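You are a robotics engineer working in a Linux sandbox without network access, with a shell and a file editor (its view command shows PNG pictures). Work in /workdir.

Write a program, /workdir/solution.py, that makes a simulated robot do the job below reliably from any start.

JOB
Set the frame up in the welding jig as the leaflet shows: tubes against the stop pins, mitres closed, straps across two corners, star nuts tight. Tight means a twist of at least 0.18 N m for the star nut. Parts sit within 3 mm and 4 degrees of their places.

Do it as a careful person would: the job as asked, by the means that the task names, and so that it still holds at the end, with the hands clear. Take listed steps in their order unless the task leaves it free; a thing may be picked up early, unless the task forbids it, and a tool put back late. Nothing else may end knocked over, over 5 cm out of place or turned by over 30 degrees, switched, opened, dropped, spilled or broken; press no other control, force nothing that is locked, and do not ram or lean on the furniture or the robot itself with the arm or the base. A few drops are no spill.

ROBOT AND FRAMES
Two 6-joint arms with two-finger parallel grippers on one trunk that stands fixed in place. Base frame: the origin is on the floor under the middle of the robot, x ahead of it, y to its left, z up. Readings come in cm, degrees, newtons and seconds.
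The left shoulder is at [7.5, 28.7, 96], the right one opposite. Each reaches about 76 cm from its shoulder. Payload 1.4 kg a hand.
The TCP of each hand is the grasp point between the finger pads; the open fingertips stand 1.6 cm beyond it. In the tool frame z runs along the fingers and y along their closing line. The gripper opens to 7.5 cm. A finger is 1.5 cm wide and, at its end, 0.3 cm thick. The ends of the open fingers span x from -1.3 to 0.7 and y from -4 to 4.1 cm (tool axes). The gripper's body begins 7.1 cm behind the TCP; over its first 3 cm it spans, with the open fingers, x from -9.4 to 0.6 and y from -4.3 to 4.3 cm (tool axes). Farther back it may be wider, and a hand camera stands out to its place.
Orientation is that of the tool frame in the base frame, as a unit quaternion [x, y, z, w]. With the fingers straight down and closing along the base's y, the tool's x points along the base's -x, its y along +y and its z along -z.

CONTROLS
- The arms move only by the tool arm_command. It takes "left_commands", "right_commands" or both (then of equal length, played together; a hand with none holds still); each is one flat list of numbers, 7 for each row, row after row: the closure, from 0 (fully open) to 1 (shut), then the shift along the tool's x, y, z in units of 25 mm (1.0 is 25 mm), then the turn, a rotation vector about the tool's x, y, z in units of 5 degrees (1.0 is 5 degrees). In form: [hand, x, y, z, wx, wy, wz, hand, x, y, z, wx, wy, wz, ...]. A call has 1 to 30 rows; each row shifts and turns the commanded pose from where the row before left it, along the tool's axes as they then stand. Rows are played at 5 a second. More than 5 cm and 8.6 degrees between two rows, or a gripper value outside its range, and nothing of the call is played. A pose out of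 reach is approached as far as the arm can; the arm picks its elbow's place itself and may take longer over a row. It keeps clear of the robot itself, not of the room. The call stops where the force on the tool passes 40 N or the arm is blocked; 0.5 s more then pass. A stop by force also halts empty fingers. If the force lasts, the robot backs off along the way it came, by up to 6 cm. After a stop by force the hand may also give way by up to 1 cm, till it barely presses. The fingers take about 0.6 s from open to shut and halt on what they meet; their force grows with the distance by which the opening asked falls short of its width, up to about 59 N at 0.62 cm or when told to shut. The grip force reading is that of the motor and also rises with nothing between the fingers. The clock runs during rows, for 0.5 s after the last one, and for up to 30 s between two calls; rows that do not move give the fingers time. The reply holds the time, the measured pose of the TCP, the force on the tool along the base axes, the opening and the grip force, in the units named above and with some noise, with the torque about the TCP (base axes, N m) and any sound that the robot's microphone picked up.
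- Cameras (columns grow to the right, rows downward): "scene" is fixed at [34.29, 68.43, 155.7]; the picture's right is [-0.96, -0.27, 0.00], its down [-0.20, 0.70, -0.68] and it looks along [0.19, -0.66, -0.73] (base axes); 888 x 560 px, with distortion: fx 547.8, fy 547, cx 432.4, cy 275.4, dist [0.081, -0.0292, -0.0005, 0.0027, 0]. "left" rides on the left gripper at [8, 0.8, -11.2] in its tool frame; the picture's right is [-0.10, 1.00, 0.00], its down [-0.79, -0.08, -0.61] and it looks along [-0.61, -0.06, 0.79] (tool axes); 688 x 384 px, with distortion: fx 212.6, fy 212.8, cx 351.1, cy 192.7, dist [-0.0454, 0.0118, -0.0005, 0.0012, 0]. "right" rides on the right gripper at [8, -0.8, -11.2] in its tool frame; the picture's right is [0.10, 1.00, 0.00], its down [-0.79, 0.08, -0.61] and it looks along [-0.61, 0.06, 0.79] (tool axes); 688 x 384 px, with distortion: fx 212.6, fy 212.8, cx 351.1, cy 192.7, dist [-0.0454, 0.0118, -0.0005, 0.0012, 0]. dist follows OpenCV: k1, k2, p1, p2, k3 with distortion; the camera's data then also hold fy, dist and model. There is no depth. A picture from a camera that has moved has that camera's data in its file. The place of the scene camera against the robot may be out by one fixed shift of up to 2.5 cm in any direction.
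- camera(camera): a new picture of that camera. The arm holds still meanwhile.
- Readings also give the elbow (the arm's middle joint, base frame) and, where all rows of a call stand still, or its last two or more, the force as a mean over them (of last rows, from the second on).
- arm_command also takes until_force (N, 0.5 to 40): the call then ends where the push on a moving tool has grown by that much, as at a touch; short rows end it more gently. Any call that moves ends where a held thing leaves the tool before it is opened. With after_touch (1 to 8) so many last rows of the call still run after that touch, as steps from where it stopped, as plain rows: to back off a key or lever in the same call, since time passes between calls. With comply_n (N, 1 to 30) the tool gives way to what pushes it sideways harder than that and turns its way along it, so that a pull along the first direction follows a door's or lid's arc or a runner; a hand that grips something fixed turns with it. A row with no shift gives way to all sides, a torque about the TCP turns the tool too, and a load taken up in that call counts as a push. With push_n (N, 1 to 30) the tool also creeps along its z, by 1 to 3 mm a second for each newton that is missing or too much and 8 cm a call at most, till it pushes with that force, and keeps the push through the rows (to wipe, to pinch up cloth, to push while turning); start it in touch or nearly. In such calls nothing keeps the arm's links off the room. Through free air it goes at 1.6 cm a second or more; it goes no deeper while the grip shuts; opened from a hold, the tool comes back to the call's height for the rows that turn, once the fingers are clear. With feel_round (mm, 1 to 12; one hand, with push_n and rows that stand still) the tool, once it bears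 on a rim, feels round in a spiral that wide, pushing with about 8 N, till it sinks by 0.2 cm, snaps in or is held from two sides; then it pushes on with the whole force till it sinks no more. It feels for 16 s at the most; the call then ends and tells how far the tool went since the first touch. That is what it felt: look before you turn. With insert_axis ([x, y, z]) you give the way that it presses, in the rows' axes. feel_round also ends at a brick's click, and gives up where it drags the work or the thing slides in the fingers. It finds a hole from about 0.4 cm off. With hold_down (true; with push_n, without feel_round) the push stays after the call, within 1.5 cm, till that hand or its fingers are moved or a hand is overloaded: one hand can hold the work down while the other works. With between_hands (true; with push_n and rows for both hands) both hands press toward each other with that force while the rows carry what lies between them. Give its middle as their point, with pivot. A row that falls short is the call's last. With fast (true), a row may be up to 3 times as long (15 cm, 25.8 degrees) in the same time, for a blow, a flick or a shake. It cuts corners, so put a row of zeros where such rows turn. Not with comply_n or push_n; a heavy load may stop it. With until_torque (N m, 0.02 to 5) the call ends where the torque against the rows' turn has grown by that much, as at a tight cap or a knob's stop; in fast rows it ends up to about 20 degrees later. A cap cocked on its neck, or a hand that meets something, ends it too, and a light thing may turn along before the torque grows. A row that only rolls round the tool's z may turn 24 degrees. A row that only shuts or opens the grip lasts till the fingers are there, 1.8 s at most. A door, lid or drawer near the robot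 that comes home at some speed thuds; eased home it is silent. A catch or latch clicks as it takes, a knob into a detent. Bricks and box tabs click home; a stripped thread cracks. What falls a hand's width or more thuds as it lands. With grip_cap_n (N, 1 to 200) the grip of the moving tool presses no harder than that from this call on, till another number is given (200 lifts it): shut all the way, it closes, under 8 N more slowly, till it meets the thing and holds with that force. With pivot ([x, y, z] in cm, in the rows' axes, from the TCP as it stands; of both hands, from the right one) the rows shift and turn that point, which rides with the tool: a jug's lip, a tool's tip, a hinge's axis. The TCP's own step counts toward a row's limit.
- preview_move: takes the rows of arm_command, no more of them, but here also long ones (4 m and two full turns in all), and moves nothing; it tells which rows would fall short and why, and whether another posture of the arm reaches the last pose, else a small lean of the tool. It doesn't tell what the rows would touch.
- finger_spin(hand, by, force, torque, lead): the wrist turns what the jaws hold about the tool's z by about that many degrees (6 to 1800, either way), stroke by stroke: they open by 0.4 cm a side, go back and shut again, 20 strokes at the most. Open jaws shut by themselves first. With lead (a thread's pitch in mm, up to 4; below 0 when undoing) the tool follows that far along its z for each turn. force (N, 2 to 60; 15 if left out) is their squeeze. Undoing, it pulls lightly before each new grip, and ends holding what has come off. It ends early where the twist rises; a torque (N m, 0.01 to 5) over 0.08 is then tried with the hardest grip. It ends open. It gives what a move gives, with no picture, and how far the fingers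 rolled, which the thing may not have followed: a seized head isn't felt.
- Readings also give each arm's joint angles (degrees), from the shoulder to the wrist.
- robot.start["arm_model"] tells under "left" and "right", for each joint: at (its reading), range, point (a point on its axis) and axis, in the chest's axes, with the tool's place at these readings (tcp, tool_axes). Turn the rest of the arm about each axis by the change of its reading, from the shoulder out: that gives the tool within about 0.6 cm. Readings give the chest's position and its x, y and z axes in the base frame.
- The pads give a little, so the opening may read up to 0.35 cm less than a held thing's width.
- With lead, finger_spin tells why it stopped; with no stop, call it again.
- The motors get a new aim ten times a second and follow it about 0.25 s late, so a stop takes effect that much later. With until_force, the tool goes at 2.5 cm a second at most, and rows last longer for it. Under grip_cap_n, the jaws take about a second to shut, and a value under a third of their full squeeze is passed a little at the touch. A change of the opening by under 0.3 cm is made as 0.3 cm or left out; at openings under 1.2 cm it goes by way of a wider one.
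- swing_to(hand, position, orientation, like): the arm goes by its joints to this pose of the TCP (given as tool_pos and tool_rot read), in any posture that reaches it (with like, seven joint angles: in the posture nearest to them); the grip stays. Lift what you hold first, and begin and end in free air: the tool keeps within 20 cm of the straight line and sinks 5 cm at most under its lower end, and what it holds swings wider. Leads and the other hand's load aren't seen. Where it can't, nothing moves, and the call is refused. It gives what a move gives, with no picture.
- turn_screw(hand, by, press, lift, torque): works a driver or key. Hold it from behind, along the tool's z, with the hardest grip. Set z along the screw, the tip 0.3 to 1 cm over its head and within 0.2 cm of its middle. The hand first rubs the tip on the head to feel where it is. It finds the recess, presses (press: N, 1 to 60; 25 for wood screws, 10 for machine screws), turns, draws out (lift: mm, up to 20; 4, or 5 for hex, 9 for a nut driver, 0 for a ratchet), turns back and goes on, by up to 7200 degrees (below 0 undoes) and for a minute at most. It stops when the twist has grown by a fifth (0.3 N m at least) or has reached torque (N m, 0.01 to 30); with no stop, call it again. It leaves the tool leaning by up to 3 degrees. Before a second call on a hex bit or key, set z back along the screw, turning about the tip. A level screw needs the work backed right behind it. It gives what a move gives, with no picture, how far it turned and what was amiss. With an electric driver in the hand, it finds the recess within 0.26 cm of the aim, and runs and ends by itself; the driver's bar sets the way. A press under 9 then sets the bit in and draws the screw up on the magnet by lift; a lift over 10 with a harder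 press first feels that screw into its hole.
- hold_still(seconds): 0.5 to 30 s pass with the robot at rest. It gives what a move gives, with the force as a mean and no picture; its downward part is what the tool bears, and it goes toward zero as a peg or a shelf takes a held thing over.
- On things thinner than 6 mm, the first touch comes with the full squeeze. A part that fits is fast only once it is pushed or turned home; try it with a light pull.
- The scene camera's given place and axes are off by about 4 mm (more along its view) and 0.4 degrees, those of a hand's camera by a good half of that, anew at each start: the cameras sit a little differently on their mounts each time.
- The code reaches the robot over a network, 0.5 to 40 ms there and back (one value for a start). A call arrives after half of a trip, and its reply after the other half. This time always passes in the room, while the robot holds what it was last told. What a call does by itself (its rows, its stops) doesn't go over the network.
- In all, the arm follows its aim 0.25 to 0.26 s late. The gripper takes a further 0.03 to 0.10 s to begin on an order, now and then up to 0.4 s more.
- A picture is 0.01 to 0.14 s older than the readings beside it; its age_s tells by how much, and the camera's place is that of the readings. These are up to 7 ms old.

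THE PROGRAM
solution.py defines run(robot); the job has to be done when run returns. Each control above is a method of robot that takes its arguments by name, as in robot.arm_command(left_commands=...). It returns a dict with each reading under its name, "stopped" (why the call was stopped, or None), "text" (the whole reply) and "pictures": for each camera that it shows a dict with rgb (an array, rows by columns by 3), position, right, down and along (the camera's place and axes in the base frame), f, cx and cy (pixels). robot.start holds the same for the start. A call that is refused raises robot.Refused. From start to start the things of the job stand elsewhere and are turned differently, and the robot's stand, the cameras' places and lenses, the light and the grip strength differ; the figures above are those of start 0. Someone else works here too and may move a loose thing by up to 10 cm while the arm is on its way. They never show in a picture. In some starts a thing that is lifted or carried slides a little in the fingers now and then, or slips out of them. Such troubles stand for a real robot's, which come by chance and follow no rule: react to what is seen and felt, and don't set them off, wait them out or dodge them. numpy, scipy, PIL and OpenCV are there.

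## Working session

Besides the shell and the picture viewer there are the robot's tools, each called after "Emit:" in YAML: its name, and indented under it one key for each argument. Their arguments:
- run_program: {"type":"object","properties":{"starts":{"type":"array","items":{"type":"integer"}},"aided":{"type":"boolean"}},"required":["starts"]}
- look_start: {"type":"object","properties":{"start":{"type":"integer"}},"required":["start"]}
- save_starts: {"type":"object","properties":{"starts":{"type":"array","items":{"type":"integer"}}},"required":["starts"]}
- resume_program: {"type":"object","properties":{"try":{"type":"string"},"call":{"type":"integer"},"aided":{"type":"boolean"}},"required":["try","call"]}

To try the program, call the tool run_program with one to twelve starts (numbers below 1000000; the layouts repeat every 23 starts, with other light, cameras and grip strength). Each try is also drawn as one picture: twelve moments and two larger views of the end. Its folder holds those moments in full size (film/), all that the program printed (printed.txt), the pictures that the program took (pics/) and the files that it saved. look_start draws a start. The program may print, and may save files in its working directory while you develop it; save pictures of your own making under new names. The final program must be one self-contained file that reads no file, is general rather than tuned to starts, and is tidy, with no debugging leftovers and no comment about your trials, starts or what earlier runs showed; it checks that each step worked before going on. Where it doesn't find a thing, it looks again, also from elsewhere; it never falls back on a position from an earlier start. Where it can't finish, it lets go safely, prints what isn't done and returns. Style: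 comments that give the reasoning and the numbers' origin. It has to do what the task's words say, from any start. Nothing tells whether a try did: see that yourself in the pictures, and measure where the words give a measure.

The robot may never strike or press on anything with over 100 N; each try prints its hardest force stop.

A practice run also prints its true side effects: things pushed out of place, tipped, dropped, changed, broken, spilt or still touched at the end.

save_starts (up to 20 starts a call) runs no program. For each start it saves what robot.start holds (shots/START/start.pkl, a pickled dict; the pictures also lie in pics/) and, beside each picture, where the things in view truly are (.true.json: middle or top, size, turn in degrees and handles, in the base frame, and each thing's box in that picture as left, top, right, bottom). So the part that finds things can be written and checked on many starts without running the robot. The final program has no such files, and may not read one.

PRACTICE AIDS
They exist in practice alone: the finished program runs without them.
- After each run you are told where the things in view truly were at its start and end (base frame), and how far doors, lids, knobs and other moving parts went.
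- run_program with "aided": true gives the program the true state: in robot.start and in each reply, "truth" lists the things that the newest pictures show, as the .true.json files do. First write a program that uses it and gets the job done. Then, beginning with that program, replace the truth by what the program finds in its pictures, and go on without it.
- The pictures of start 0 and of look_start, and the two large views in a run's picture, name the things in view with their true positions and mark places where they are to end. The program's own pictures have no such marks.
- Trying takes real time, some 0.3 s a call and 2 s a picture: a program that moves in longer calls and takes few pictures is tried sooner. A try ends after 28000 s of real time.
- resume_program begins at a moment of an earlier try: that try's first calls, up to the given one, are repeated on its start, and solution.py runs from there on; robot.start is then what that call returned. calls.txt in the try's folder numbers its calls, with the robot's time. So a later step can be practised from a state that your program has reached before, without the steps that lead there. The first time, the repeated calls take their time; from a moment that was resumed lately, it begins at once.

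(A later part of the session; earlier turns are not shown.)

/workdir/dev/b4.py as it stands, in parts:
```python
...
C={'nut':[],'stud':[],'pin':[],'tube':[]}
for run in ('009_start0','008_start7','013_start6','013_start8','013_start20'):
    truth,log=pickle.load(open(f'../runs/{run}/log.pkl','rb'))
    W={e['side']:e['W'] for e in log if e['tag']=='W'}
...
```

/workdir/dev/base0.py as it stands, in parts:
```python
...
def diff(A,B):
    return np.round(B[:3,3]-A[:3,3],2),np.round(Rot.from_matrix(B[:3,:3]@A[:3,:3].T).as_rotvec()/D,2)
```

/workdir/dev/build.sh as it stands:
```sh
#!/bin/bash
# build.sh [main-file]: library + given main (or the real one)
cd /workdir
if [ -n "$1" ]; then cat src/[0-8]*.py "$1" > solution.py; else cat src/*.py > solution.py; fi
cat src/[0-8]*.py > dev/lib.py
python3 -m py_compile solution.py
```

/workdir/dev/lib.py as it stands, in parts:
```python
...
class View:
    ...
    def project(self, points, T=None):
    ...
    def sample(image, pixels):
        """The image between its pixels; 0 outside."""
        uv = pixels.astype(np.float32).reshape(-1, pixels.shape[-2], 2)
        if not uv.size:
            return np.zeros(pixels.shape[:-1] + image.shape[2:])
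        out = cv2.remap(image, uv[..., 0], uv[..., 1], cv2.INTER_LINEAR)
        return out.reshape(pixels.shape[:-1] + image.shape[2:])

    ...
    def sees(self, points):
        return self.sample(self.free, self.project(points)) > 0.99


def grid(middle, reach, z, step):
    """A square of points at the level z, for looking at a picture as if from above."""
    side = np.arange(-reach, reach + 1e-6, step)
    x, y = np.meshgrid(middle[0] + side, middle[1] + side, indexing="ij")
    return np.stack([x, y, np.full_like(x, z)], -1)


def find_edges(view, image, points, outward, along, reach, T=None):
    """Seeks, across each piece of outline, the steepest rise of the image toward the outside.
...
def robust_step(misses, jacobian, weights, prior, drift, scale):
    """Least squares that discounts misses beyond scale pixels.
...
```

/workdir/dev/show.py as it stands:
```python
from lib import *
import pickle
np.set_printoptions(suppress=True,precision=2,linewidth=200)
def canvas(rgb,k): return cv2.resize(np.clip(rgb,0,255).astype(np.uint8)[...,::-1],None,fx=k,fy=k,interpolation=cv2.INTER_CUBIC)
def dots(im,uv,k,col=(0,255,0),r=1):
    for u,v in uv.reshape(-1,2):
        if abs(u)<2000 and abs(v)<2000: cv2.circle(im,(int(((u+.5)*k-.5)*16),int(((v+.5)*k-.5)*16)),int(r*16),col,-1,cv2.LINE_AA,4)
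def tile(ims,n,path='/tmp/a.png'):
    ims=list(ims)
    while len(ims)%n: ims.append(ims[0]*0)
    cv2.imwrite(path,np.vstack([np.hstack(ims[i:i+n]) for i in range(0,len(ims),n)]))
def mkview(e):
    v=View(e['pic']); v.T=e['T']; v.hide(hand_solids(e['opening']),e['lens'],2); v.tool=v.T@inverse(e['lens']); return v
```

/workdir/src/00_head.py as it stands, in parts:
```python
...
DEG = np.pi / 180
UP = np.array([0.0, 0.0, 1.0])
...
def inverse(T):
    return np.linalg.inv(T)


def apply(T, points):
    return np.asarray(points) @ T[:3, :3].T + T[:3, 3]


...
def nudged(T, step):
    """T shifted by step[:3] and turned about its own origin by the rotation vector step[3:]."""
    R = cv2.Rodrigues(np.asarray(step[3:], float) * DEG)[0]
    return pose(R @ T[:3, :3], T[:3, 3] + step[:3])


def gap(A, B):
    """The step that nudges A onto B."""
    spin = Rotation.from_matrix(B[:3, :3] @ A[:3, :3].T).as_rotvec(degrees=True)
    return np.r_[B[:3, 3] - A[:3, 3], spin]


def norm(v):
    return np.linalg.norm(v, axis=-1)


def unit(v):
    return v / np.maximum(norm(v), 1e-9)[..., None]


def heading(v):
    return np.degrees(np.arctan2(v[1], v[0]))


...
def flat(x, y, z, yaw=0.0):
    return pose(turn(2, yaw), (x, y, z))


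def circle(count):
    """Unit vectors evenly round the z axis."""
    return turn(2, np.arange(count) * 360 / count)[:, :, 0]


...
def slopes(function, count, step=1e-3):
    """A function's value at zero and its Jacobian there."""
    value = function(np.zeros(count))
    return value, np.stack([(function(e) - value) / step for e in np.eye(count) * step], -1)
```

View /tmp/a.png

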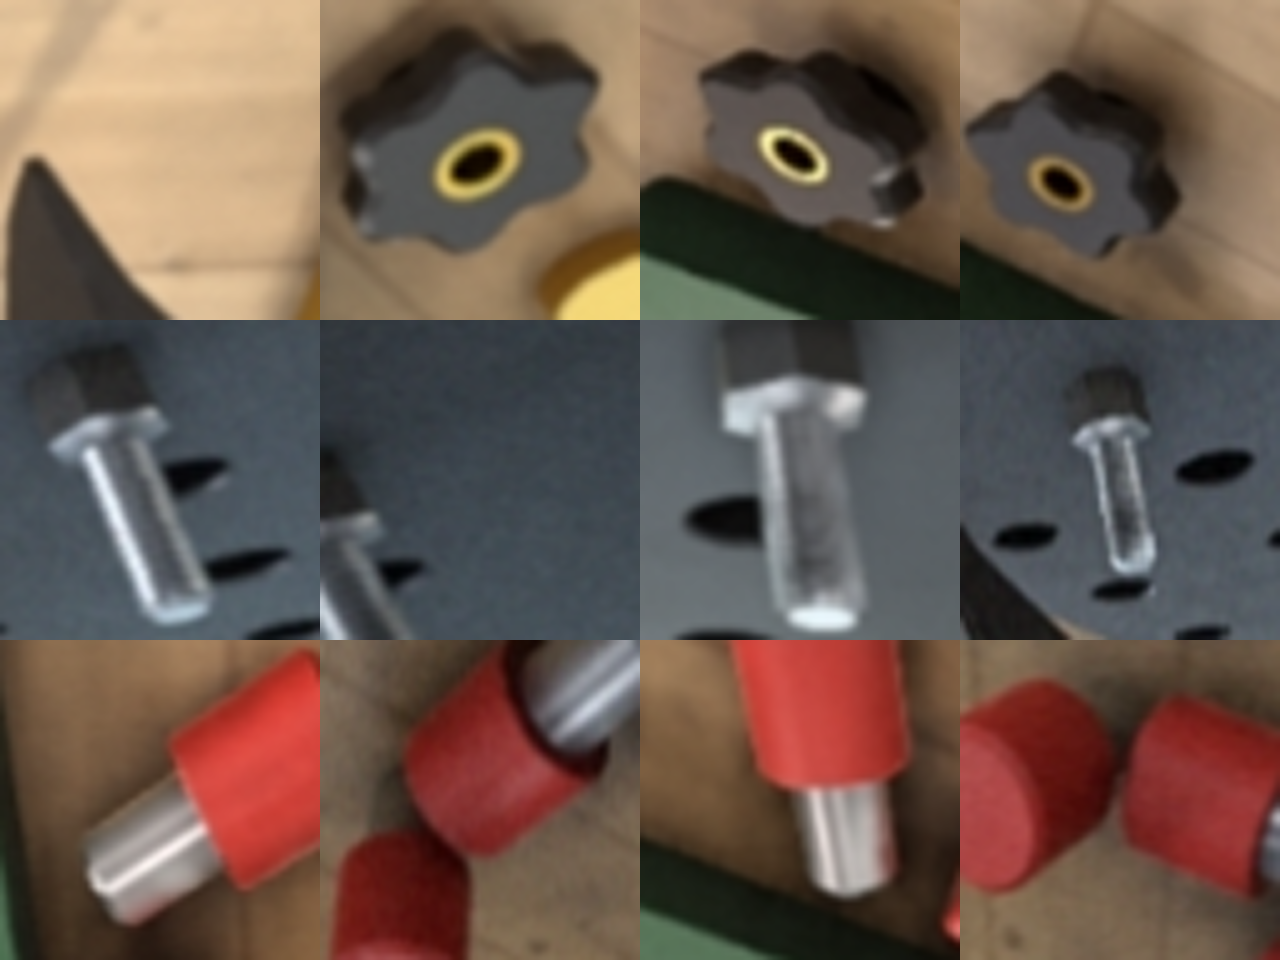

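```bash
cd /workdir; cat > src/10_parts.py <<'E'


# ---------------------------------------------------------------- the jig and its parts

class Prism:
    """An outline in x and y (anticlockwise), drawn out from the height low to high."""

    def __init__(self, corners, low, high):
        corners = np.array(corners, float)[:, :2]
        # Long sides are cut into pieces of 0.5 cm at most: one look at the picture for each.
        self.outline = np.vstack([np.linspace(a, b, int(norm(b - a) / 0.5) + 1, endpoint=False)
                                  for a, b in zip(corners, np.roll(corners, -1, 0))])
        self.low, self.high = low, high
        self.corners = np.vstack([at_height(corners, low), at_height(corners, high)])
        self.points = np.vstack([at_height(self.outline, low), at_height(self.outline, high)])
        self.planes = planes_round(self.corners)

    def edges(self, eye):
        """The pieces of edge that face the eye: (points, outward, along)."""
        after = np.roll(self.outline, -1, 0)
        middle, along = (self.outline + after) / 2, at_height(unit(after - self.outline), 0)
        normal = np.cross(along, UP)
        front = ((eye[:2] - middle) * normal[:, :2]).sum(1) > 0
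        found = []
        for z, way in ((self.high, 1), (self.low, -1)):
            shown = front | ((eye[2] - z) * way > 0)
            found.append(np.stack([at_height(middle, z), normal + way * UP, along])[:, shown])
        rim = front != np.roll(front, 1)
        for z in np.linspace(self.low, self.high, int((self.high - self.low) / 0.25) + 1)[1:-1]:
            found.append(np.stack([at_height(self.outline, z), normal + np.roll(normal, 1, 0),
                                   UP + 0 * normal])[:, rim])
        return np.concatenate(found, 1)


def at_height(outline, z):
    return np.c_[outline, np.full(len(outline), z)]


def planes_round(corners):
    """The faces of the corners' convex hull, as rows of outward normal and offset."""
    return np.unique(ConvexHull(corners).equations.round(4), axis=0)


def rounded(length, width, radius):
    arcs = circle(16)[:, :2].reshape(4, 4, 2)
    arcs = np.concatenate([arcs, np.roll(arcs, -1, 0)[:, :1]], 1)
    middles = np.array([(1, 1), (-1, 1), (-1, -1), (1, -1)]) * (length / 2 - radius, width / 2 - radius)
    return (middles[:, None] + radius * arcs).reshape(-1, 2)


def mitred(length):
    """A tube from above, its long side toward +y."""
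    return [(length / 2, 1), (-length / 2, 1), (2 - length / 2, -1), (length / 2 - 2, -1)]
E
cat > dev/c1.py <<'E'
from show import *
from scipy.optimize import least_squares
import sys
def blocked(points, eye, planes):
    a=planes[:,:3]@eye+planes[:,3]; b=points@planes[:,:3].T+planes[:,3]+0.05
    a=a+0.05
    t=a/np.where(abs(a-b)<1e-9,1e-9,a-b)
    enter=np.where(a>b,t,0).max(1); leave=np.where(a<=b,t,1).min(1)
    return (np.maximum(enter,0)<np.minimum(leave,1))
def star(a,b,c):
    t=np.arange(36)*10*DEG; return circle(36)*(a+b*np.cos(6*t)+c*np.cos(12*t))[:,None]
def ring(r,z,s=1): c=circle(16); return np.stack([c*r+(0,0,z),s*c,np.cross(UP,c)])
MODELS={
 'pin':([1.25,2.55,0.78,1.9],lambda p:([Prism(circle(24)*p[0],2.225-p[1],2.225),Prism(circle(24)*p[2],2.225-p[1]-p[3],2.225-p[1])],[])),
 'nut':([1.65,0.25,0.0,1.1,0.7,0.42,2.1],lambda p:([Prism(star(*p[:3]),p[6]-1.05-p[3],p[6]-1.05)],[ring(p[4],p[6]-1.05),ring(p[5],p[6]-1.05)])),
 'strap':([9.8,2.2,0.9,0.55,1.0],lambda p:([Prism(rounded(*p[:3]),-.5,p[4]-.5)],[ring(p[3],p[4]-.5)])),
 'long':([22.3,2.0,2.0],lambda p:([Prism(np.array(mitred(p[0]))*(1,p[1]/2),-1,p[2]-1)],[])),
 'short':([12.3,2.0,2.0],lambda p:([Prism(np.array(mitred(p[0]))*(1,p[1]/2),-1,p[2]-1)],[])),
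 'holder':([20.8,5.6,0.6,2.4],lambda p:([Prism(rounded(*p[:3]),-1.2,p[3]-1.2)],[])),
 'stud':([0.42,4.7,.75,1.3],lambda p:([Prism(circle(16)*p[0],p[3],p[1]),Prism(circle(16)*p[2],0,p[3])],[])),
}
def edges(shape,eye):
    prisms,rings=shape
    E=np.concatenate([p.edges(eye) for p in prisms]+rings,1)
    if len(prisms)>1:
        ok=np.ones(E.shape[1],bool)
        for p in prisms: ok&=~blocked(E[0],eye,p.planes)
        E=E[:,ok]
    return E
def observe(v,shape,T,reach):
    E=edges(shape,apply(inverse(T),v.T[:3,3]))
    f,n,r=find_edges(v,v.rgb,E[0],E[1],E[2],reach,inverse(T)@v.T)
    return E[0],f,n,np.clip(r/5-.5,0,1)
def fit(views,shape,T,prior,reaches=(5,3,2,1.5)):
    T0=T
    for reach in reaches:
        obs=[observe(v,shape,T,reach) for v in views]
        m,J=slopes(lambda s:np.concatenate([((v.project(apply(nudged(T,s),o[0]))-o[1])*o[2]).sum(1) for v,o in zip(views,obs)]),6)
        st,info,w=robust_step(m,J,np.concatenate([o[3] for o in obs]),prior,gap(T0,T),reach/2.5); T=nudged(T,st)
    return T,w.mean()
if __name__=='__main__':
  kind=sys.argv[1]; p0,make=MODELS[kind]; p0=np.array(p0); items=[]
  for run in ('009_start0','013_start6','013_start8','013_start20'):
    truth,log=pickle.load(open(f'../runs/{run}/log.pkl','rb'))
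    W={e['side']:e['W'] for e in log if e['tag']=='W'}
    V=[mkview(e) for e in log if 'pic' in e and e['ok']]
    Wm=W['left' if kind in('long','short') else 'right']
    L=[(apply(Wm,c)*(1,1,0)+(0,0,c[2]-74),t['yaw']+heading(Wm[:3,0]),t) for (n,c),t in truth.items() if kind in n and (kind=='holder' or 'holder' not in n) and c[1]>-55 and t['tilt']==0 and 'gear' not in n]
    if kind=='stud': L=[(np.r_[s,2.7],0,{'centre':s}) for s in STUDS]
    for p,yaw,t in L:
        vs=[v for v in V if norm(p-v.T[:3,3])<(32 if kind in('pin','nut','strap','stud') else 45) and v.sees(p[None])[0]]
        if len(vs)<2: continue
        prior=np.diag(1/np.array([1,1,.02,.1,.1,5])**2)
        best=max((fit(vs,make(p0),flat(*p,yaw+k),prior,(9,5,3,2,1.5)) for k in ((0,180) if kind in('long','short') else (0,30) if kind=='nut' else (0,))),key=lambda x:x[1])
        print(run,t['centre'],len(vs),gap(flat(*p,yaw),best[0]),round(best[1],2))
        if best[1]>0.4: items.append([vs,best[0]])
  for it in range(4):
    H=0;g=0
    for item in items:
        vs,T=item; shape=make(p0)
        obs=[observe(v,shape,T,1.5) for v in vs]
        def res(x):
            sh=make(p0+x[6:]); out=[]
            for v,o in zip(vs,obs):
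                E=edges(sh,apply(inverse(T),v.T[:3,3]))[0]
                d=norm(o[0][:,None]-E); k=d.argmin(1); P=np.where((d.min(1)<0.01)[:,None],E[k],o[0])
                out.append(((v.project(apply(nudged(T,x[:6]),P))-o[1])*o[2]).sum(1))
            return np.concatenate(out)
        m,J=slopes(res,6+len(p0)); w=np.concatenate([o[3] for o in obs])/(1+(m/.7)**2)**1.5
        A=(J*w[:,None]).T@J; b=J.T@(w*m); A[:6,:6]+=prior
        K=np.linalg.solve(A[:6,:6],A[:6,6:]); H=H+A[6:,6:]-A[6:,:6]@K; g=g+b[6:]-K.T@b[:6]
    p0=p0-np.linalg.solve(H+np.eye(len(p0))*10,g); print(np.round(p0,3).tolist())
    for item in items: item[1]=fit(item[0],make(p0),item[1],prior,(2,1.5))[0]
E
cat >> src/10_parts.py <<'E'


TABLE_HEIGHT = 74.0
PLATE_TOP, PLATE_HALF, HOLE_RADIUS = 2.7, (10.0, 15.0), 0.8
STUDS = np.array([(-2.5, 7.5), (2.5, -7.5)])
HOLES = np.array([(x, y, PLATE_TOP) for x in np.arange(-7.5, 8, 5) for y in np.arange(-12.5, 13, 5)
                  if norm(STUDS - (x, y)).min() > 1])
E
dev/build.sh dev/e9.py; cd dev; for k in pin nut strap long short holder stud; do echo == $k; python3 c1.py $k; done
```

```text
== pin
009_start0 [66.7, -14.1, 76.2] 2 [ 0.24 -0.72  0.    0.    0.01  0.48] 0.33
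009_start0 [57.0, -28.5, 76.7] 4 [ 0.23 -0.6   0.    0.01  0.   -1.38] 0.3
009_start0 [57.2, -33.7, 76.7] 4 [ 0.03 -0.66 -0.   -0.01 -0.01  1.62] 0.28
009_start0 [57.3, -38.9, 76.7] 3 [ 0.01 -0.68 -0.    0.01 -0.01 -0.03] 0.36
013_start6 [65.2, -0.4, 76.2] 3 [-0.3  -0.62 -0.    0.    0.    0.06] 0.12
013_start6 [63.0, -8.8, 76.2] 2 [ 0.05  0.21 -0.    0.   -0.   -0.18] 0.16
013_start8 [69.4, -27.1, 76.2] 2 [-0.49  0.25  0.    0.    0.01  0.89] 0.43
013_start20 [53.5, -15.5, 76.7] 6 [ 0.63 -0.66 -0.    0.   -0.01 -1.62] 0.42
013_start20 [53.5, -20.7, 76.7] 8 [ 0.66 -0.69  0.01  0.02 -0.    2.52] 0.3
013_start20 [47.1, -35.7, 76.2] 2 [ 0.44 -0.72 -0.01 -0.01 -0.01  0.07] 0.48
[1.237, 2.438, 0.775, 1.921]
[1.235, 2.331, 0.772, 1.948]
[1.236, 2.305, 0.775, 1.929]
[1.237, 2.295, 0.777, 1.909]
== nut
009_start0 [49.3, -28.7, 75.0] 4 [ 0.12 -0.5   0.01 -0.   -0.01 -1.37] 0.28
009_start0 [40.0, -27.5, 75.0] 4 [-0.06 -0.35  0.    0.    0.   -1.32] 0.07
013_start6 [32.8, -18.5, 75.0] 2 [-0.08  0.24  0.    0.   -0.    0.5 ] 0.06
013_start6 [41.1, -16.7, 75.0] 2 [-0.29  0.04 -0.    0.   -0.   29.27] 0.15
013_start8 [40.3, -22.0, 75.0] 3 [-0.77  0.16  0.01 -0.    0.01 -0.83] 0.33
013_start8 [51.5, -29.3, 75.0] 5 [-0.7   0.21  0.02  0.01  0.01 -0.72] 0.29
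013_start20 [37.1, -29.0, 75.0] 2 [ 0.45 -0.45 -0.    0.   -0.    3.83] 0.17
013_start20 [45.7, -19.2, 75.0] 6 [-0.18 -0.31 -0.   -0.01 -0.   28.4 ] 0.15
== strap
009_start0 [41.4, -21.3, 74.5] 4 [ 0.   -0.39  0.02 -0.   -0.02 -0.27] 0.47
009_start0 [49.4, -19.0, 74.5] 5 [ 0.15 -0.47  0.02  0.01 -0.01 -0.7 ] 0.5
013_start6 [38.0, -8.1, 74.5] 2 [ 0.15  0.12  0.    0.    0.   -0.14] 0.17
013_start6 [47.7, -3.4, 74.5] 3 [-0.42 -0.09  0.01  0.    0.    0.01] 0.14
013_start8 [37.5, -13.3, 74.5] 5 [-0.91  0.11  0.05 -0.01 -0.02  0.45] 0.42
013_start8 [47.9, -13.4, 74.5] 9 [-0.95  0.24  0.04 -0.03  0.02  0.21] 0.34
013_start20 [34.7, -11.1, 74.5] 6 [ 0.56 -0.51  0.04  0.01  0.   -0.12] 0.4
013_start20 [43.0, -9.2, 74.5] 8 [ 0.61 -0.5   0.03 -0.02  0.02 -0.84] 0.48
[9.758, 2.17, 0.878, 0.484, 1.037]
[9.731, 2.159, 0.871, 0.46, 1.043]
[9.719, 2.155, 0.872, 0.45, 1.042]
[9.714, 2.153, 0.874, 0.446, 1.04]
== long
009_start0 [56.6, 32.1, 75.0] 4 [  -0.21   -0.39    0.02    0.04   -0.05 -179.53] 0.58
013_start6 [56.8, 51.0, 75.0] 5 [-0.36  1.16  0.02 -0.03 -0.    0.56] 0.34
013_start6 [49.4, 53.4, 75.0] 3 [ -0.05   0.19  -0.     0.    -0.01 177.01] 0.28
013_start8 [63.1, 32.3, 75.0] 3 [   0.15   -0.17    0.03   -0.01   -0.01 -179.79] 0.75
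013_start8 [57.6, 38.2, 75.0] 5 [   0.04   -0.16    0.05   -0.04    0.11 -179.83] 0.56
013_start20 [64.1, 27.8, 75.0] 8 [   0.18    0.91    0.1     0.04   -0.04 -179.44] 0.52
013_start20 [52.1, 39.9, 75.0] 4 [  -0.03    0.65    0.04   -0.02   -0.01 -179.22] 0.65
[22.328, 2.033, 2.027]
[22.344, 2.04, 2.027]
[22.349, 2.041, 2.023]
[22.349, 2.041, 2.02]
== short
009_start0 [47.5, 34.6, 75.0] 2 [  -0.26   -0.49    0.01    0.      0.01 -179.69] 0.46
009_start0 [37.7, 22.4, 75.0] 3 [  -0.23   -0.41    0.01   -0.01   -0.01 -179.71] 0.45
013_start6 [38.6, 56.3, 75.0] 4 [  -0.59   -0.42    0.01   -0.02    0.02 -178.66] 0.35
013_start6 [40.8, 43.2, 75.0] 5 [-0.14 -0.25 -0.   -0.   -0.01 -3.49] 0.13
013_start8 [40.5, 23.5, 75.0] 6 [   0.01   -0.15    0.08   -0.02    0.02 -179.61] 0.57
013_start20 [45.3, 44.7, 75.0] 5 [  -0.14    0.6     0.04   -0.02    0.04 -178.85] 0.53
013_start20 [41.0, 33.1, 75.0] 5 [  -0.01    0.47    0.08    0.06    0.01 -179.16] 0.41
[12.307, 2.013, 2.066]
[12.315, 2.019, 2.068]
[12.318, 2.021, 2.062]
[12.319, 2.022, 2.055]
== holder
009_start0 [57.1, -31.1, 75.2] 6 [ 0.07 -0.75  0.03  0.01 -0.   -1.02] 0.56
013_start6 [53.5, -8.1, 75.2] 9 [-0.38 -0.18  0.01  0.01 -0.   -2.  ] 0.09
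013_start8 [58.5, -23.1, 75.2] 10 [-0.79  0.28  0.08  0.04  0.15  0.56] 0.57
013_start20 [53.5, -18.1, 75.2] 11 [ 0.62 -0.68  0.02  0.05  0.03 -0.37] 0.54
[20.816, 5.573, 0.592, 2.386]
[20.821, 5.568, 0.592, 2.373]
[20.823, 5.567, 0.594, 2.363]
[20.822, 5.567, 0.596, 2.356]
== stud
009_start0 [-2.5  7.5] 4 [ 0.01 -0.    0.   -0.    0.    0.55] 0.38
009_start0 [ 2.5 -7.5] 6 [-0.01 -0.01  0.    0.   -0.01 -3.85] 0.37
013_start6 [-2.5  7.5] 4 [ 0.01  0.01  0.01  0.    0.01 -1.05] 0.4
013_start6 [ 2.5 -7.5] 5 [ 0.03  0.02  0.   -0.   -0.   -0.89] 0.27
013_start8 [-2.5  7.5] 3 [ 0.02  0.01 -0.   -0.    0.    0.5 ] 0.34
013_start8 [ 2.5 -7.5] 8 [-0.01 -0.    0.    0.01 -0.02 -0.25] 0.36
013_start20 [-2.5  7.5] 4 [-0.    0.    0.01  0.01  0.    1.1 ] 0.33
013_start20 [ 2.5 -7.5] 9 [-0.    0.01  0.    0.01 -0.01 -0.78] 0.35Traceback (most recent call last):
  File "/workdir/dev/c1.py", line 72, in <module>
    p0=p0-np.linalg.solve(H+np.eye(len(p0))*10,g); print(np.round(p0,3).tolist())
          ~~~~~~~~~~~~~~~^^^^^^^^^^^^^^^^^^^^^^^^
    r = gufunc(a, b, signature=signature)
ValueError: solve: Input operand 1 does not have enough dimensions (has 0, gufunc core with signature (m,m),(m,n)->(m,n) requires 2)
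Traceback (most recent call last):
  File "/workdir/dev/c1.py", line 72, in <module>
    p0=p0-np.linalg.solve(H+np.eye(len(p0))*10,g); print(np.round(p0,3).tolist())
          ~~~~~~~~~~~~~~~^^^^^^^^^^^^^^^^^^^^^^^^
ValueError: solve: Input operand 1 does not have enough dimensions (has 0, gufunc core with signature (m,m),(m,n)->(m,n) requires 2)
```

```bash
cd /workdir/dev; cat > c2.py <<'E'
from c1 import *
ims=[]
for run,kind,c in (('013_start6','strap',(47.7,-3.4,74.5)),('013_start20','pin',(53.5,-20.7,76.7)),('013_start20','nut',(45.7,-19.2,75.0)),('013_start8','strap',(47.9,-13.4,74.5))):
    truth,log=pickle.load(open(f'../runs/{run}/log.pkl','rb'))
    W={e['side']:e['W'] for e in log if e['tag']=='W'}['right']
    t=[t for (n,cc),t in truth.items() if cc==c][0]
    p=apply(W,c)*(1,1,0)+(0,0,c[2]-74); p0,make=MODELS[kind]
    V=[(i,e,mkview(e)) for i,e in enumerate(log) if 'pic' in e and e['ok']]
    V=[x for x in V if norm(p-x[2].T[:3,3])<36 and x[2].sees(p[None])[0]]
    T,s=fit([x[2] for x in V],make(p0),flat(*p,t['yaw']+heading(W[:3,0])),np.diag(1/np.array([1,1,.02,.1,.1,5])**2),(9,5,3,2,1.5))
    row=[]
    for i,e,v in V:
        Ti,si=fit([v],make(p0),T,np.diag(1/np.array([1,1,.02,.1,.1,5])**2),(5,3,2,1.5))
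        print(run,kind,i,e['tag'],e['holes'],round(norm(p-v.T[:3,3])),gap(T,Ti),round(si,2))
        uv=np.rint(v.project(p[None])[0]); im=canvas(cv2.getRectSubPix(e['pic']['rgb'],(81,81),tuple(uv)),3)
        E,f,n,w=observe(v,make(p0),T,2); dots(im,v.project(apply(T,E))-uv+40,3,(0,255,0),.7)
        row.append(im)
    ims+=(row+[row[0]*0]*6)[:6]
tile(ims,6)
E
python3 c2.py
```

```text
013_start6 strap 13 calib 20 34 [ 0.09  0.02  0.   -0.    0.   -0.34] 0.24
013_start6 strap 15 survey 22 34 [ 0.1  -0.02  0.   -0.   -0.    0.05] 0.27
013_start6 strap 18 red stop pin 9 19 [ 0.   -0.21 -0.   -0.   -0.    0.31] 0.14
013_start6 strap 20 red stop pin 7 21 [-0.05 -0.09 -0.   -0.   -0.   -0.79] 0.17
013_start6 strap 24 corner strap 16 21 [ 0.01  0.06 -0.   -0.   -0.   -0.66] 0.23
013_start6 strap 25 star nut 15 35 [-0.39 -0.02 -0.   -0.    0.    3.7 ] 0.13
013_start20 pin 15 survey 20 32 [ 0.01 -0.   -0.    0.   -0.   -0.13] 0.59
013_start20 pin 17 red stop pin 20 22 [ 0.03 -0.09  0.    0.    0.    0.25] 0.35
013_start20 pin 19 red stop pin 18 21 [ 0.01  0.   -0.    0.01 -0.   -0.86] 0.52
013_start20 pin 20 red stop pin 14 22 [ 0.03  0.08 -0.    0.01 -0.    0.29] 0.54
013_start20 pin 21 red stop pin 3 27 [ 0.03  0.13 -0.    0.   -0.    0.81] 0.43
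013_start20 pin 22 corner strap 4 31 [ 0.32 -0.05 -0.    0.   -0.   -0.08] 0.54
013_start20 pin 23 corner strap 14 26 [ 0.1  -0.11 -0.    0.   -0.   -0.31] 0.49
013_start20 pin 24 star nut 18 31 [ 0.17  0.07 -0.    0.   -0.   -0.08] 0.36
013_start20 pin 25 star nut 19 24 [ 0.05 -0.04 -0.    0.    0.    0.16] 0.3
013_start20 nut 19 red stop pin 18 20 [-0.05  0.09 -0.    0.    0.   -2.87] 0.1
013_start20 nut 20 red stop pin 14 21 [-0.14  0.24  0.   -0.   -0.   -2.08] 0.2
013_start20 nut 21 red stop pin 3 27 [-0.25  0.02  0.    0.   -0.    1.01] 0.15
013_start20 nut 22 corner strap 4 26 [ 0.04 -0.08  0.    0.    0.    1.08] 0.29
013_start20 nut 23 corner strap 14 23 [ 0.03  0.   -0.    0.   -0.    0.44] 0.23
013_start20 nut 25 star nut 19 22 [-0.02  0.04 -0.    0.    0.   -1.33] 0.23
013_start8 strap 13 calib 18 31 [ 0.03 -0.13 -0.    0.    0.01  0.35] 0.43
013_start8 strap 17 red stop pin 21 20 [ 0.03 -0.02 -0.   -0.   -0.   -0.1 ] 0.39
013_start8 strap 18 red stop pin 6 22 [-0.05  0.   -0.    0.    0.    0.09] 0.5
013_start8 strap 19 red stop pin 19 22 [ 0.04  0.02 -0.    0.    0.   -0.15] 0.4
013_start8 strap 20 red stop pin 4 24 [-0.07 -0.06 -0.    0.    0.    0.46] 0.41
013_start8 strap 23 corner strap 4 26 [ 0.09  0.   -0.   -0.    0.   -0.3 ] 0.39
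013_start8 strap 24 corner strap 16 21 [ 0.01 -0.02 -0.   -0.    0.    0.07] 0.44
013_start8 strap 25 star nut 15 27 [0.07 0.03 0.   0.   0.   0.16] 0.4
013_start8 strap 26 star nut 10 27 [ 0.01  0.01 -0.   -0.    0.    0.22] 0.36
```

View /tmp/a.png

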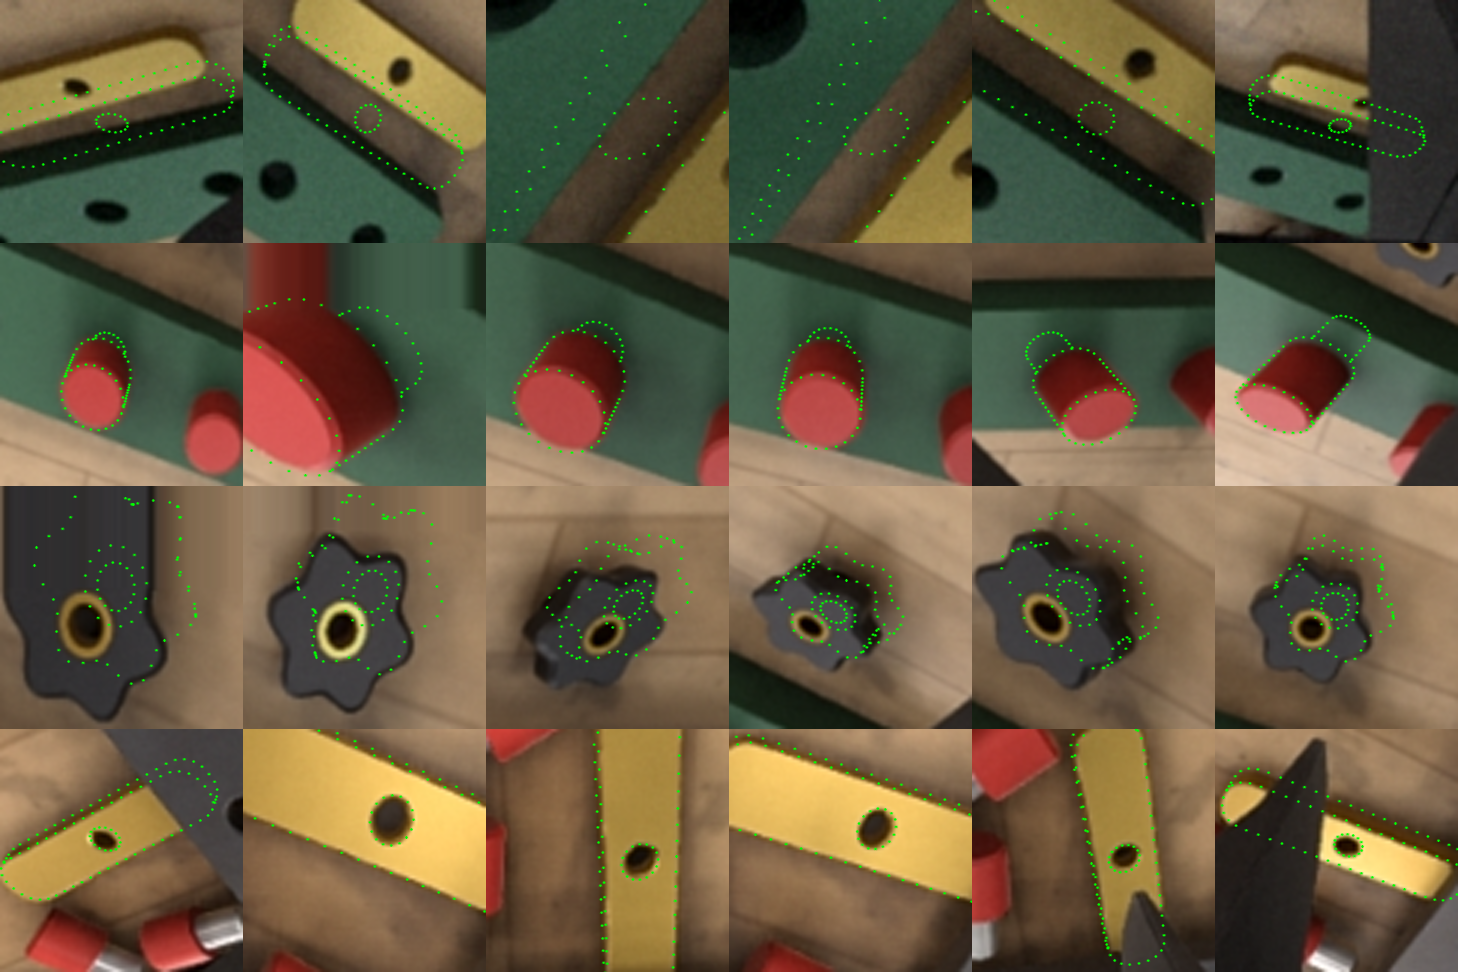

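```bash
cd /workdir/dev; cat > c3.py <<'E'
from show import *
def woodof(v):
    P=grid((0,0),30,0,1.0); P=P[(P[...,0]>-11)&(P[...,0]<18)&((abs(P[...,0])>12)|(abs(P[...,1])>17))]
    P=P[v.sees(P)]; c=np.log(v.sample(v.rgb,v.project(P))+8)
    return np.median(-np.diff(c),0)
ramp=lambda v,lo,hi:np.clip((v-lo)/(hi-lo),0,1)
ims=[]
for run,idx in (('009_start0',(3,13)),('013_start6',(4,15)),('013_start8',(3,14)),('013_start20',(7,15))):
    truth,log=pickle.load(open(f'../runs/{run}/log.pkl','rb'))
    print(run,[np.round(woodof(mkview(e)),2).tolist() for e in log if e['tag'] in('anchor','calib','survey')])
    for i in idx:
        e=log[i]; v=mkview(e); w=woodof(mkview([x for x in log if x['side']==e['side']][0]))
        c=np.log(cv2.GaussianBlur(v.rgb,(0,0),0.7)+8); warm=c[...,0]-c[...,1]-w[0]; sunny=c[...,1]-c[...,2]-w[1]
        red=ramp(warm,.3,.6); yel=ramp(sunny,.15,.35)*(1-red); green=ramp(-warm,.35,.55); grey=ramp(-sunny,.08,.2)*(1-green)*(1-red)
        o=(red[...,None]*(255,0,0)+yel[...,None]*(255,255,0)+green[...,None]*(0,200,0)+grey[...,None]*(80,120,255))*v.free[...,None]
        ims+= [canvas(e['pic']['rgb'],1)[:230,100:600],canvas(o,1)[:230,100:600]]
tile(ims,4)
E
python3 c3.py
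```

```text
009_start0 [[0.1899999976158142, 0.25999999046325684], [0.1899999976158142, 0.25], [0.1899999976158142, 0.25999999046325684], [0.1899999976158142, 0.25999999046325684], [0.1899999976158142, 0.27000001072883606], [0.1599999964237213, 0.25], [0.15000000596046448, 0.23999999463558197], [0.15000000596046448, 0.23000000417232513], [0.14000000059604645, 0.2199999988079071], [0.14000000059604645, 0.2199999988079071]]
013_start6 [[0.17000000178813934, 0.2199999988079071], [0.17000000178813934, 0.2199999988079071], [0.1599999964237213, 0.20999999344348907], [0.17000000178813934, 0.20999999344348907], [0.18000000715255737, 0.2199999988079071], [0.18000000715255737, 0.20999999344348907], [0.14000000059604645, 0.20999999344348907], [0.14000000059604645, 0.2199999988079071], [0.12999999523162842, 0.2199999988079071], [0.14000000059604645, 0.20999999344348907], [0.14000000059604645, 0.2199999988079071], [0.12999999523162842, 0.20999999344348907]]
013_start8 [[0.1899999976158142, 0.28999999165534973], [0.1899999976158142, 0.30000001192092896], [0.1899999976158142, 0.30000001192092896], [0.20000000298023224, 0.30000001192092896], [0.20000000298023224, 0.3100000023841858], [0.20000000298023224, 0.30000001192092896], [0.20999999344348907, 0.2800000011920929], [0.20000000298023224, 0.2800000011920929], [0.20999999344348907, 0.2800000011920929], [0.1899999976158142, 0.25999999046325684], [0.1899999976158142, 0.27000001072883606], [0.20000000298023224, 0.28999999165534973]]
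013_start20 [[0.2199999988079071, 0.23000000417232513], [0.2199999988079071, 0.2199999988079071], [0.20999999344348907, 0.2199999988079071], [0.2199999988079071, 0.2199999988079071], [0.23000000417232513, 0.23000000417232513], [0.23000000417232513, 0.23000000417232513], [0.1599999964237213, 0.20999999344348907], [0.17000000178813934, 0.23000000417232513], [0.17000000178813934, 0.2199999988079071], [0.1599999964237213, 0.2199999988079071], [0.1599999964237213, 0.2199999988079071], [0.15000000596046448, 0.20999999344348907]]
```

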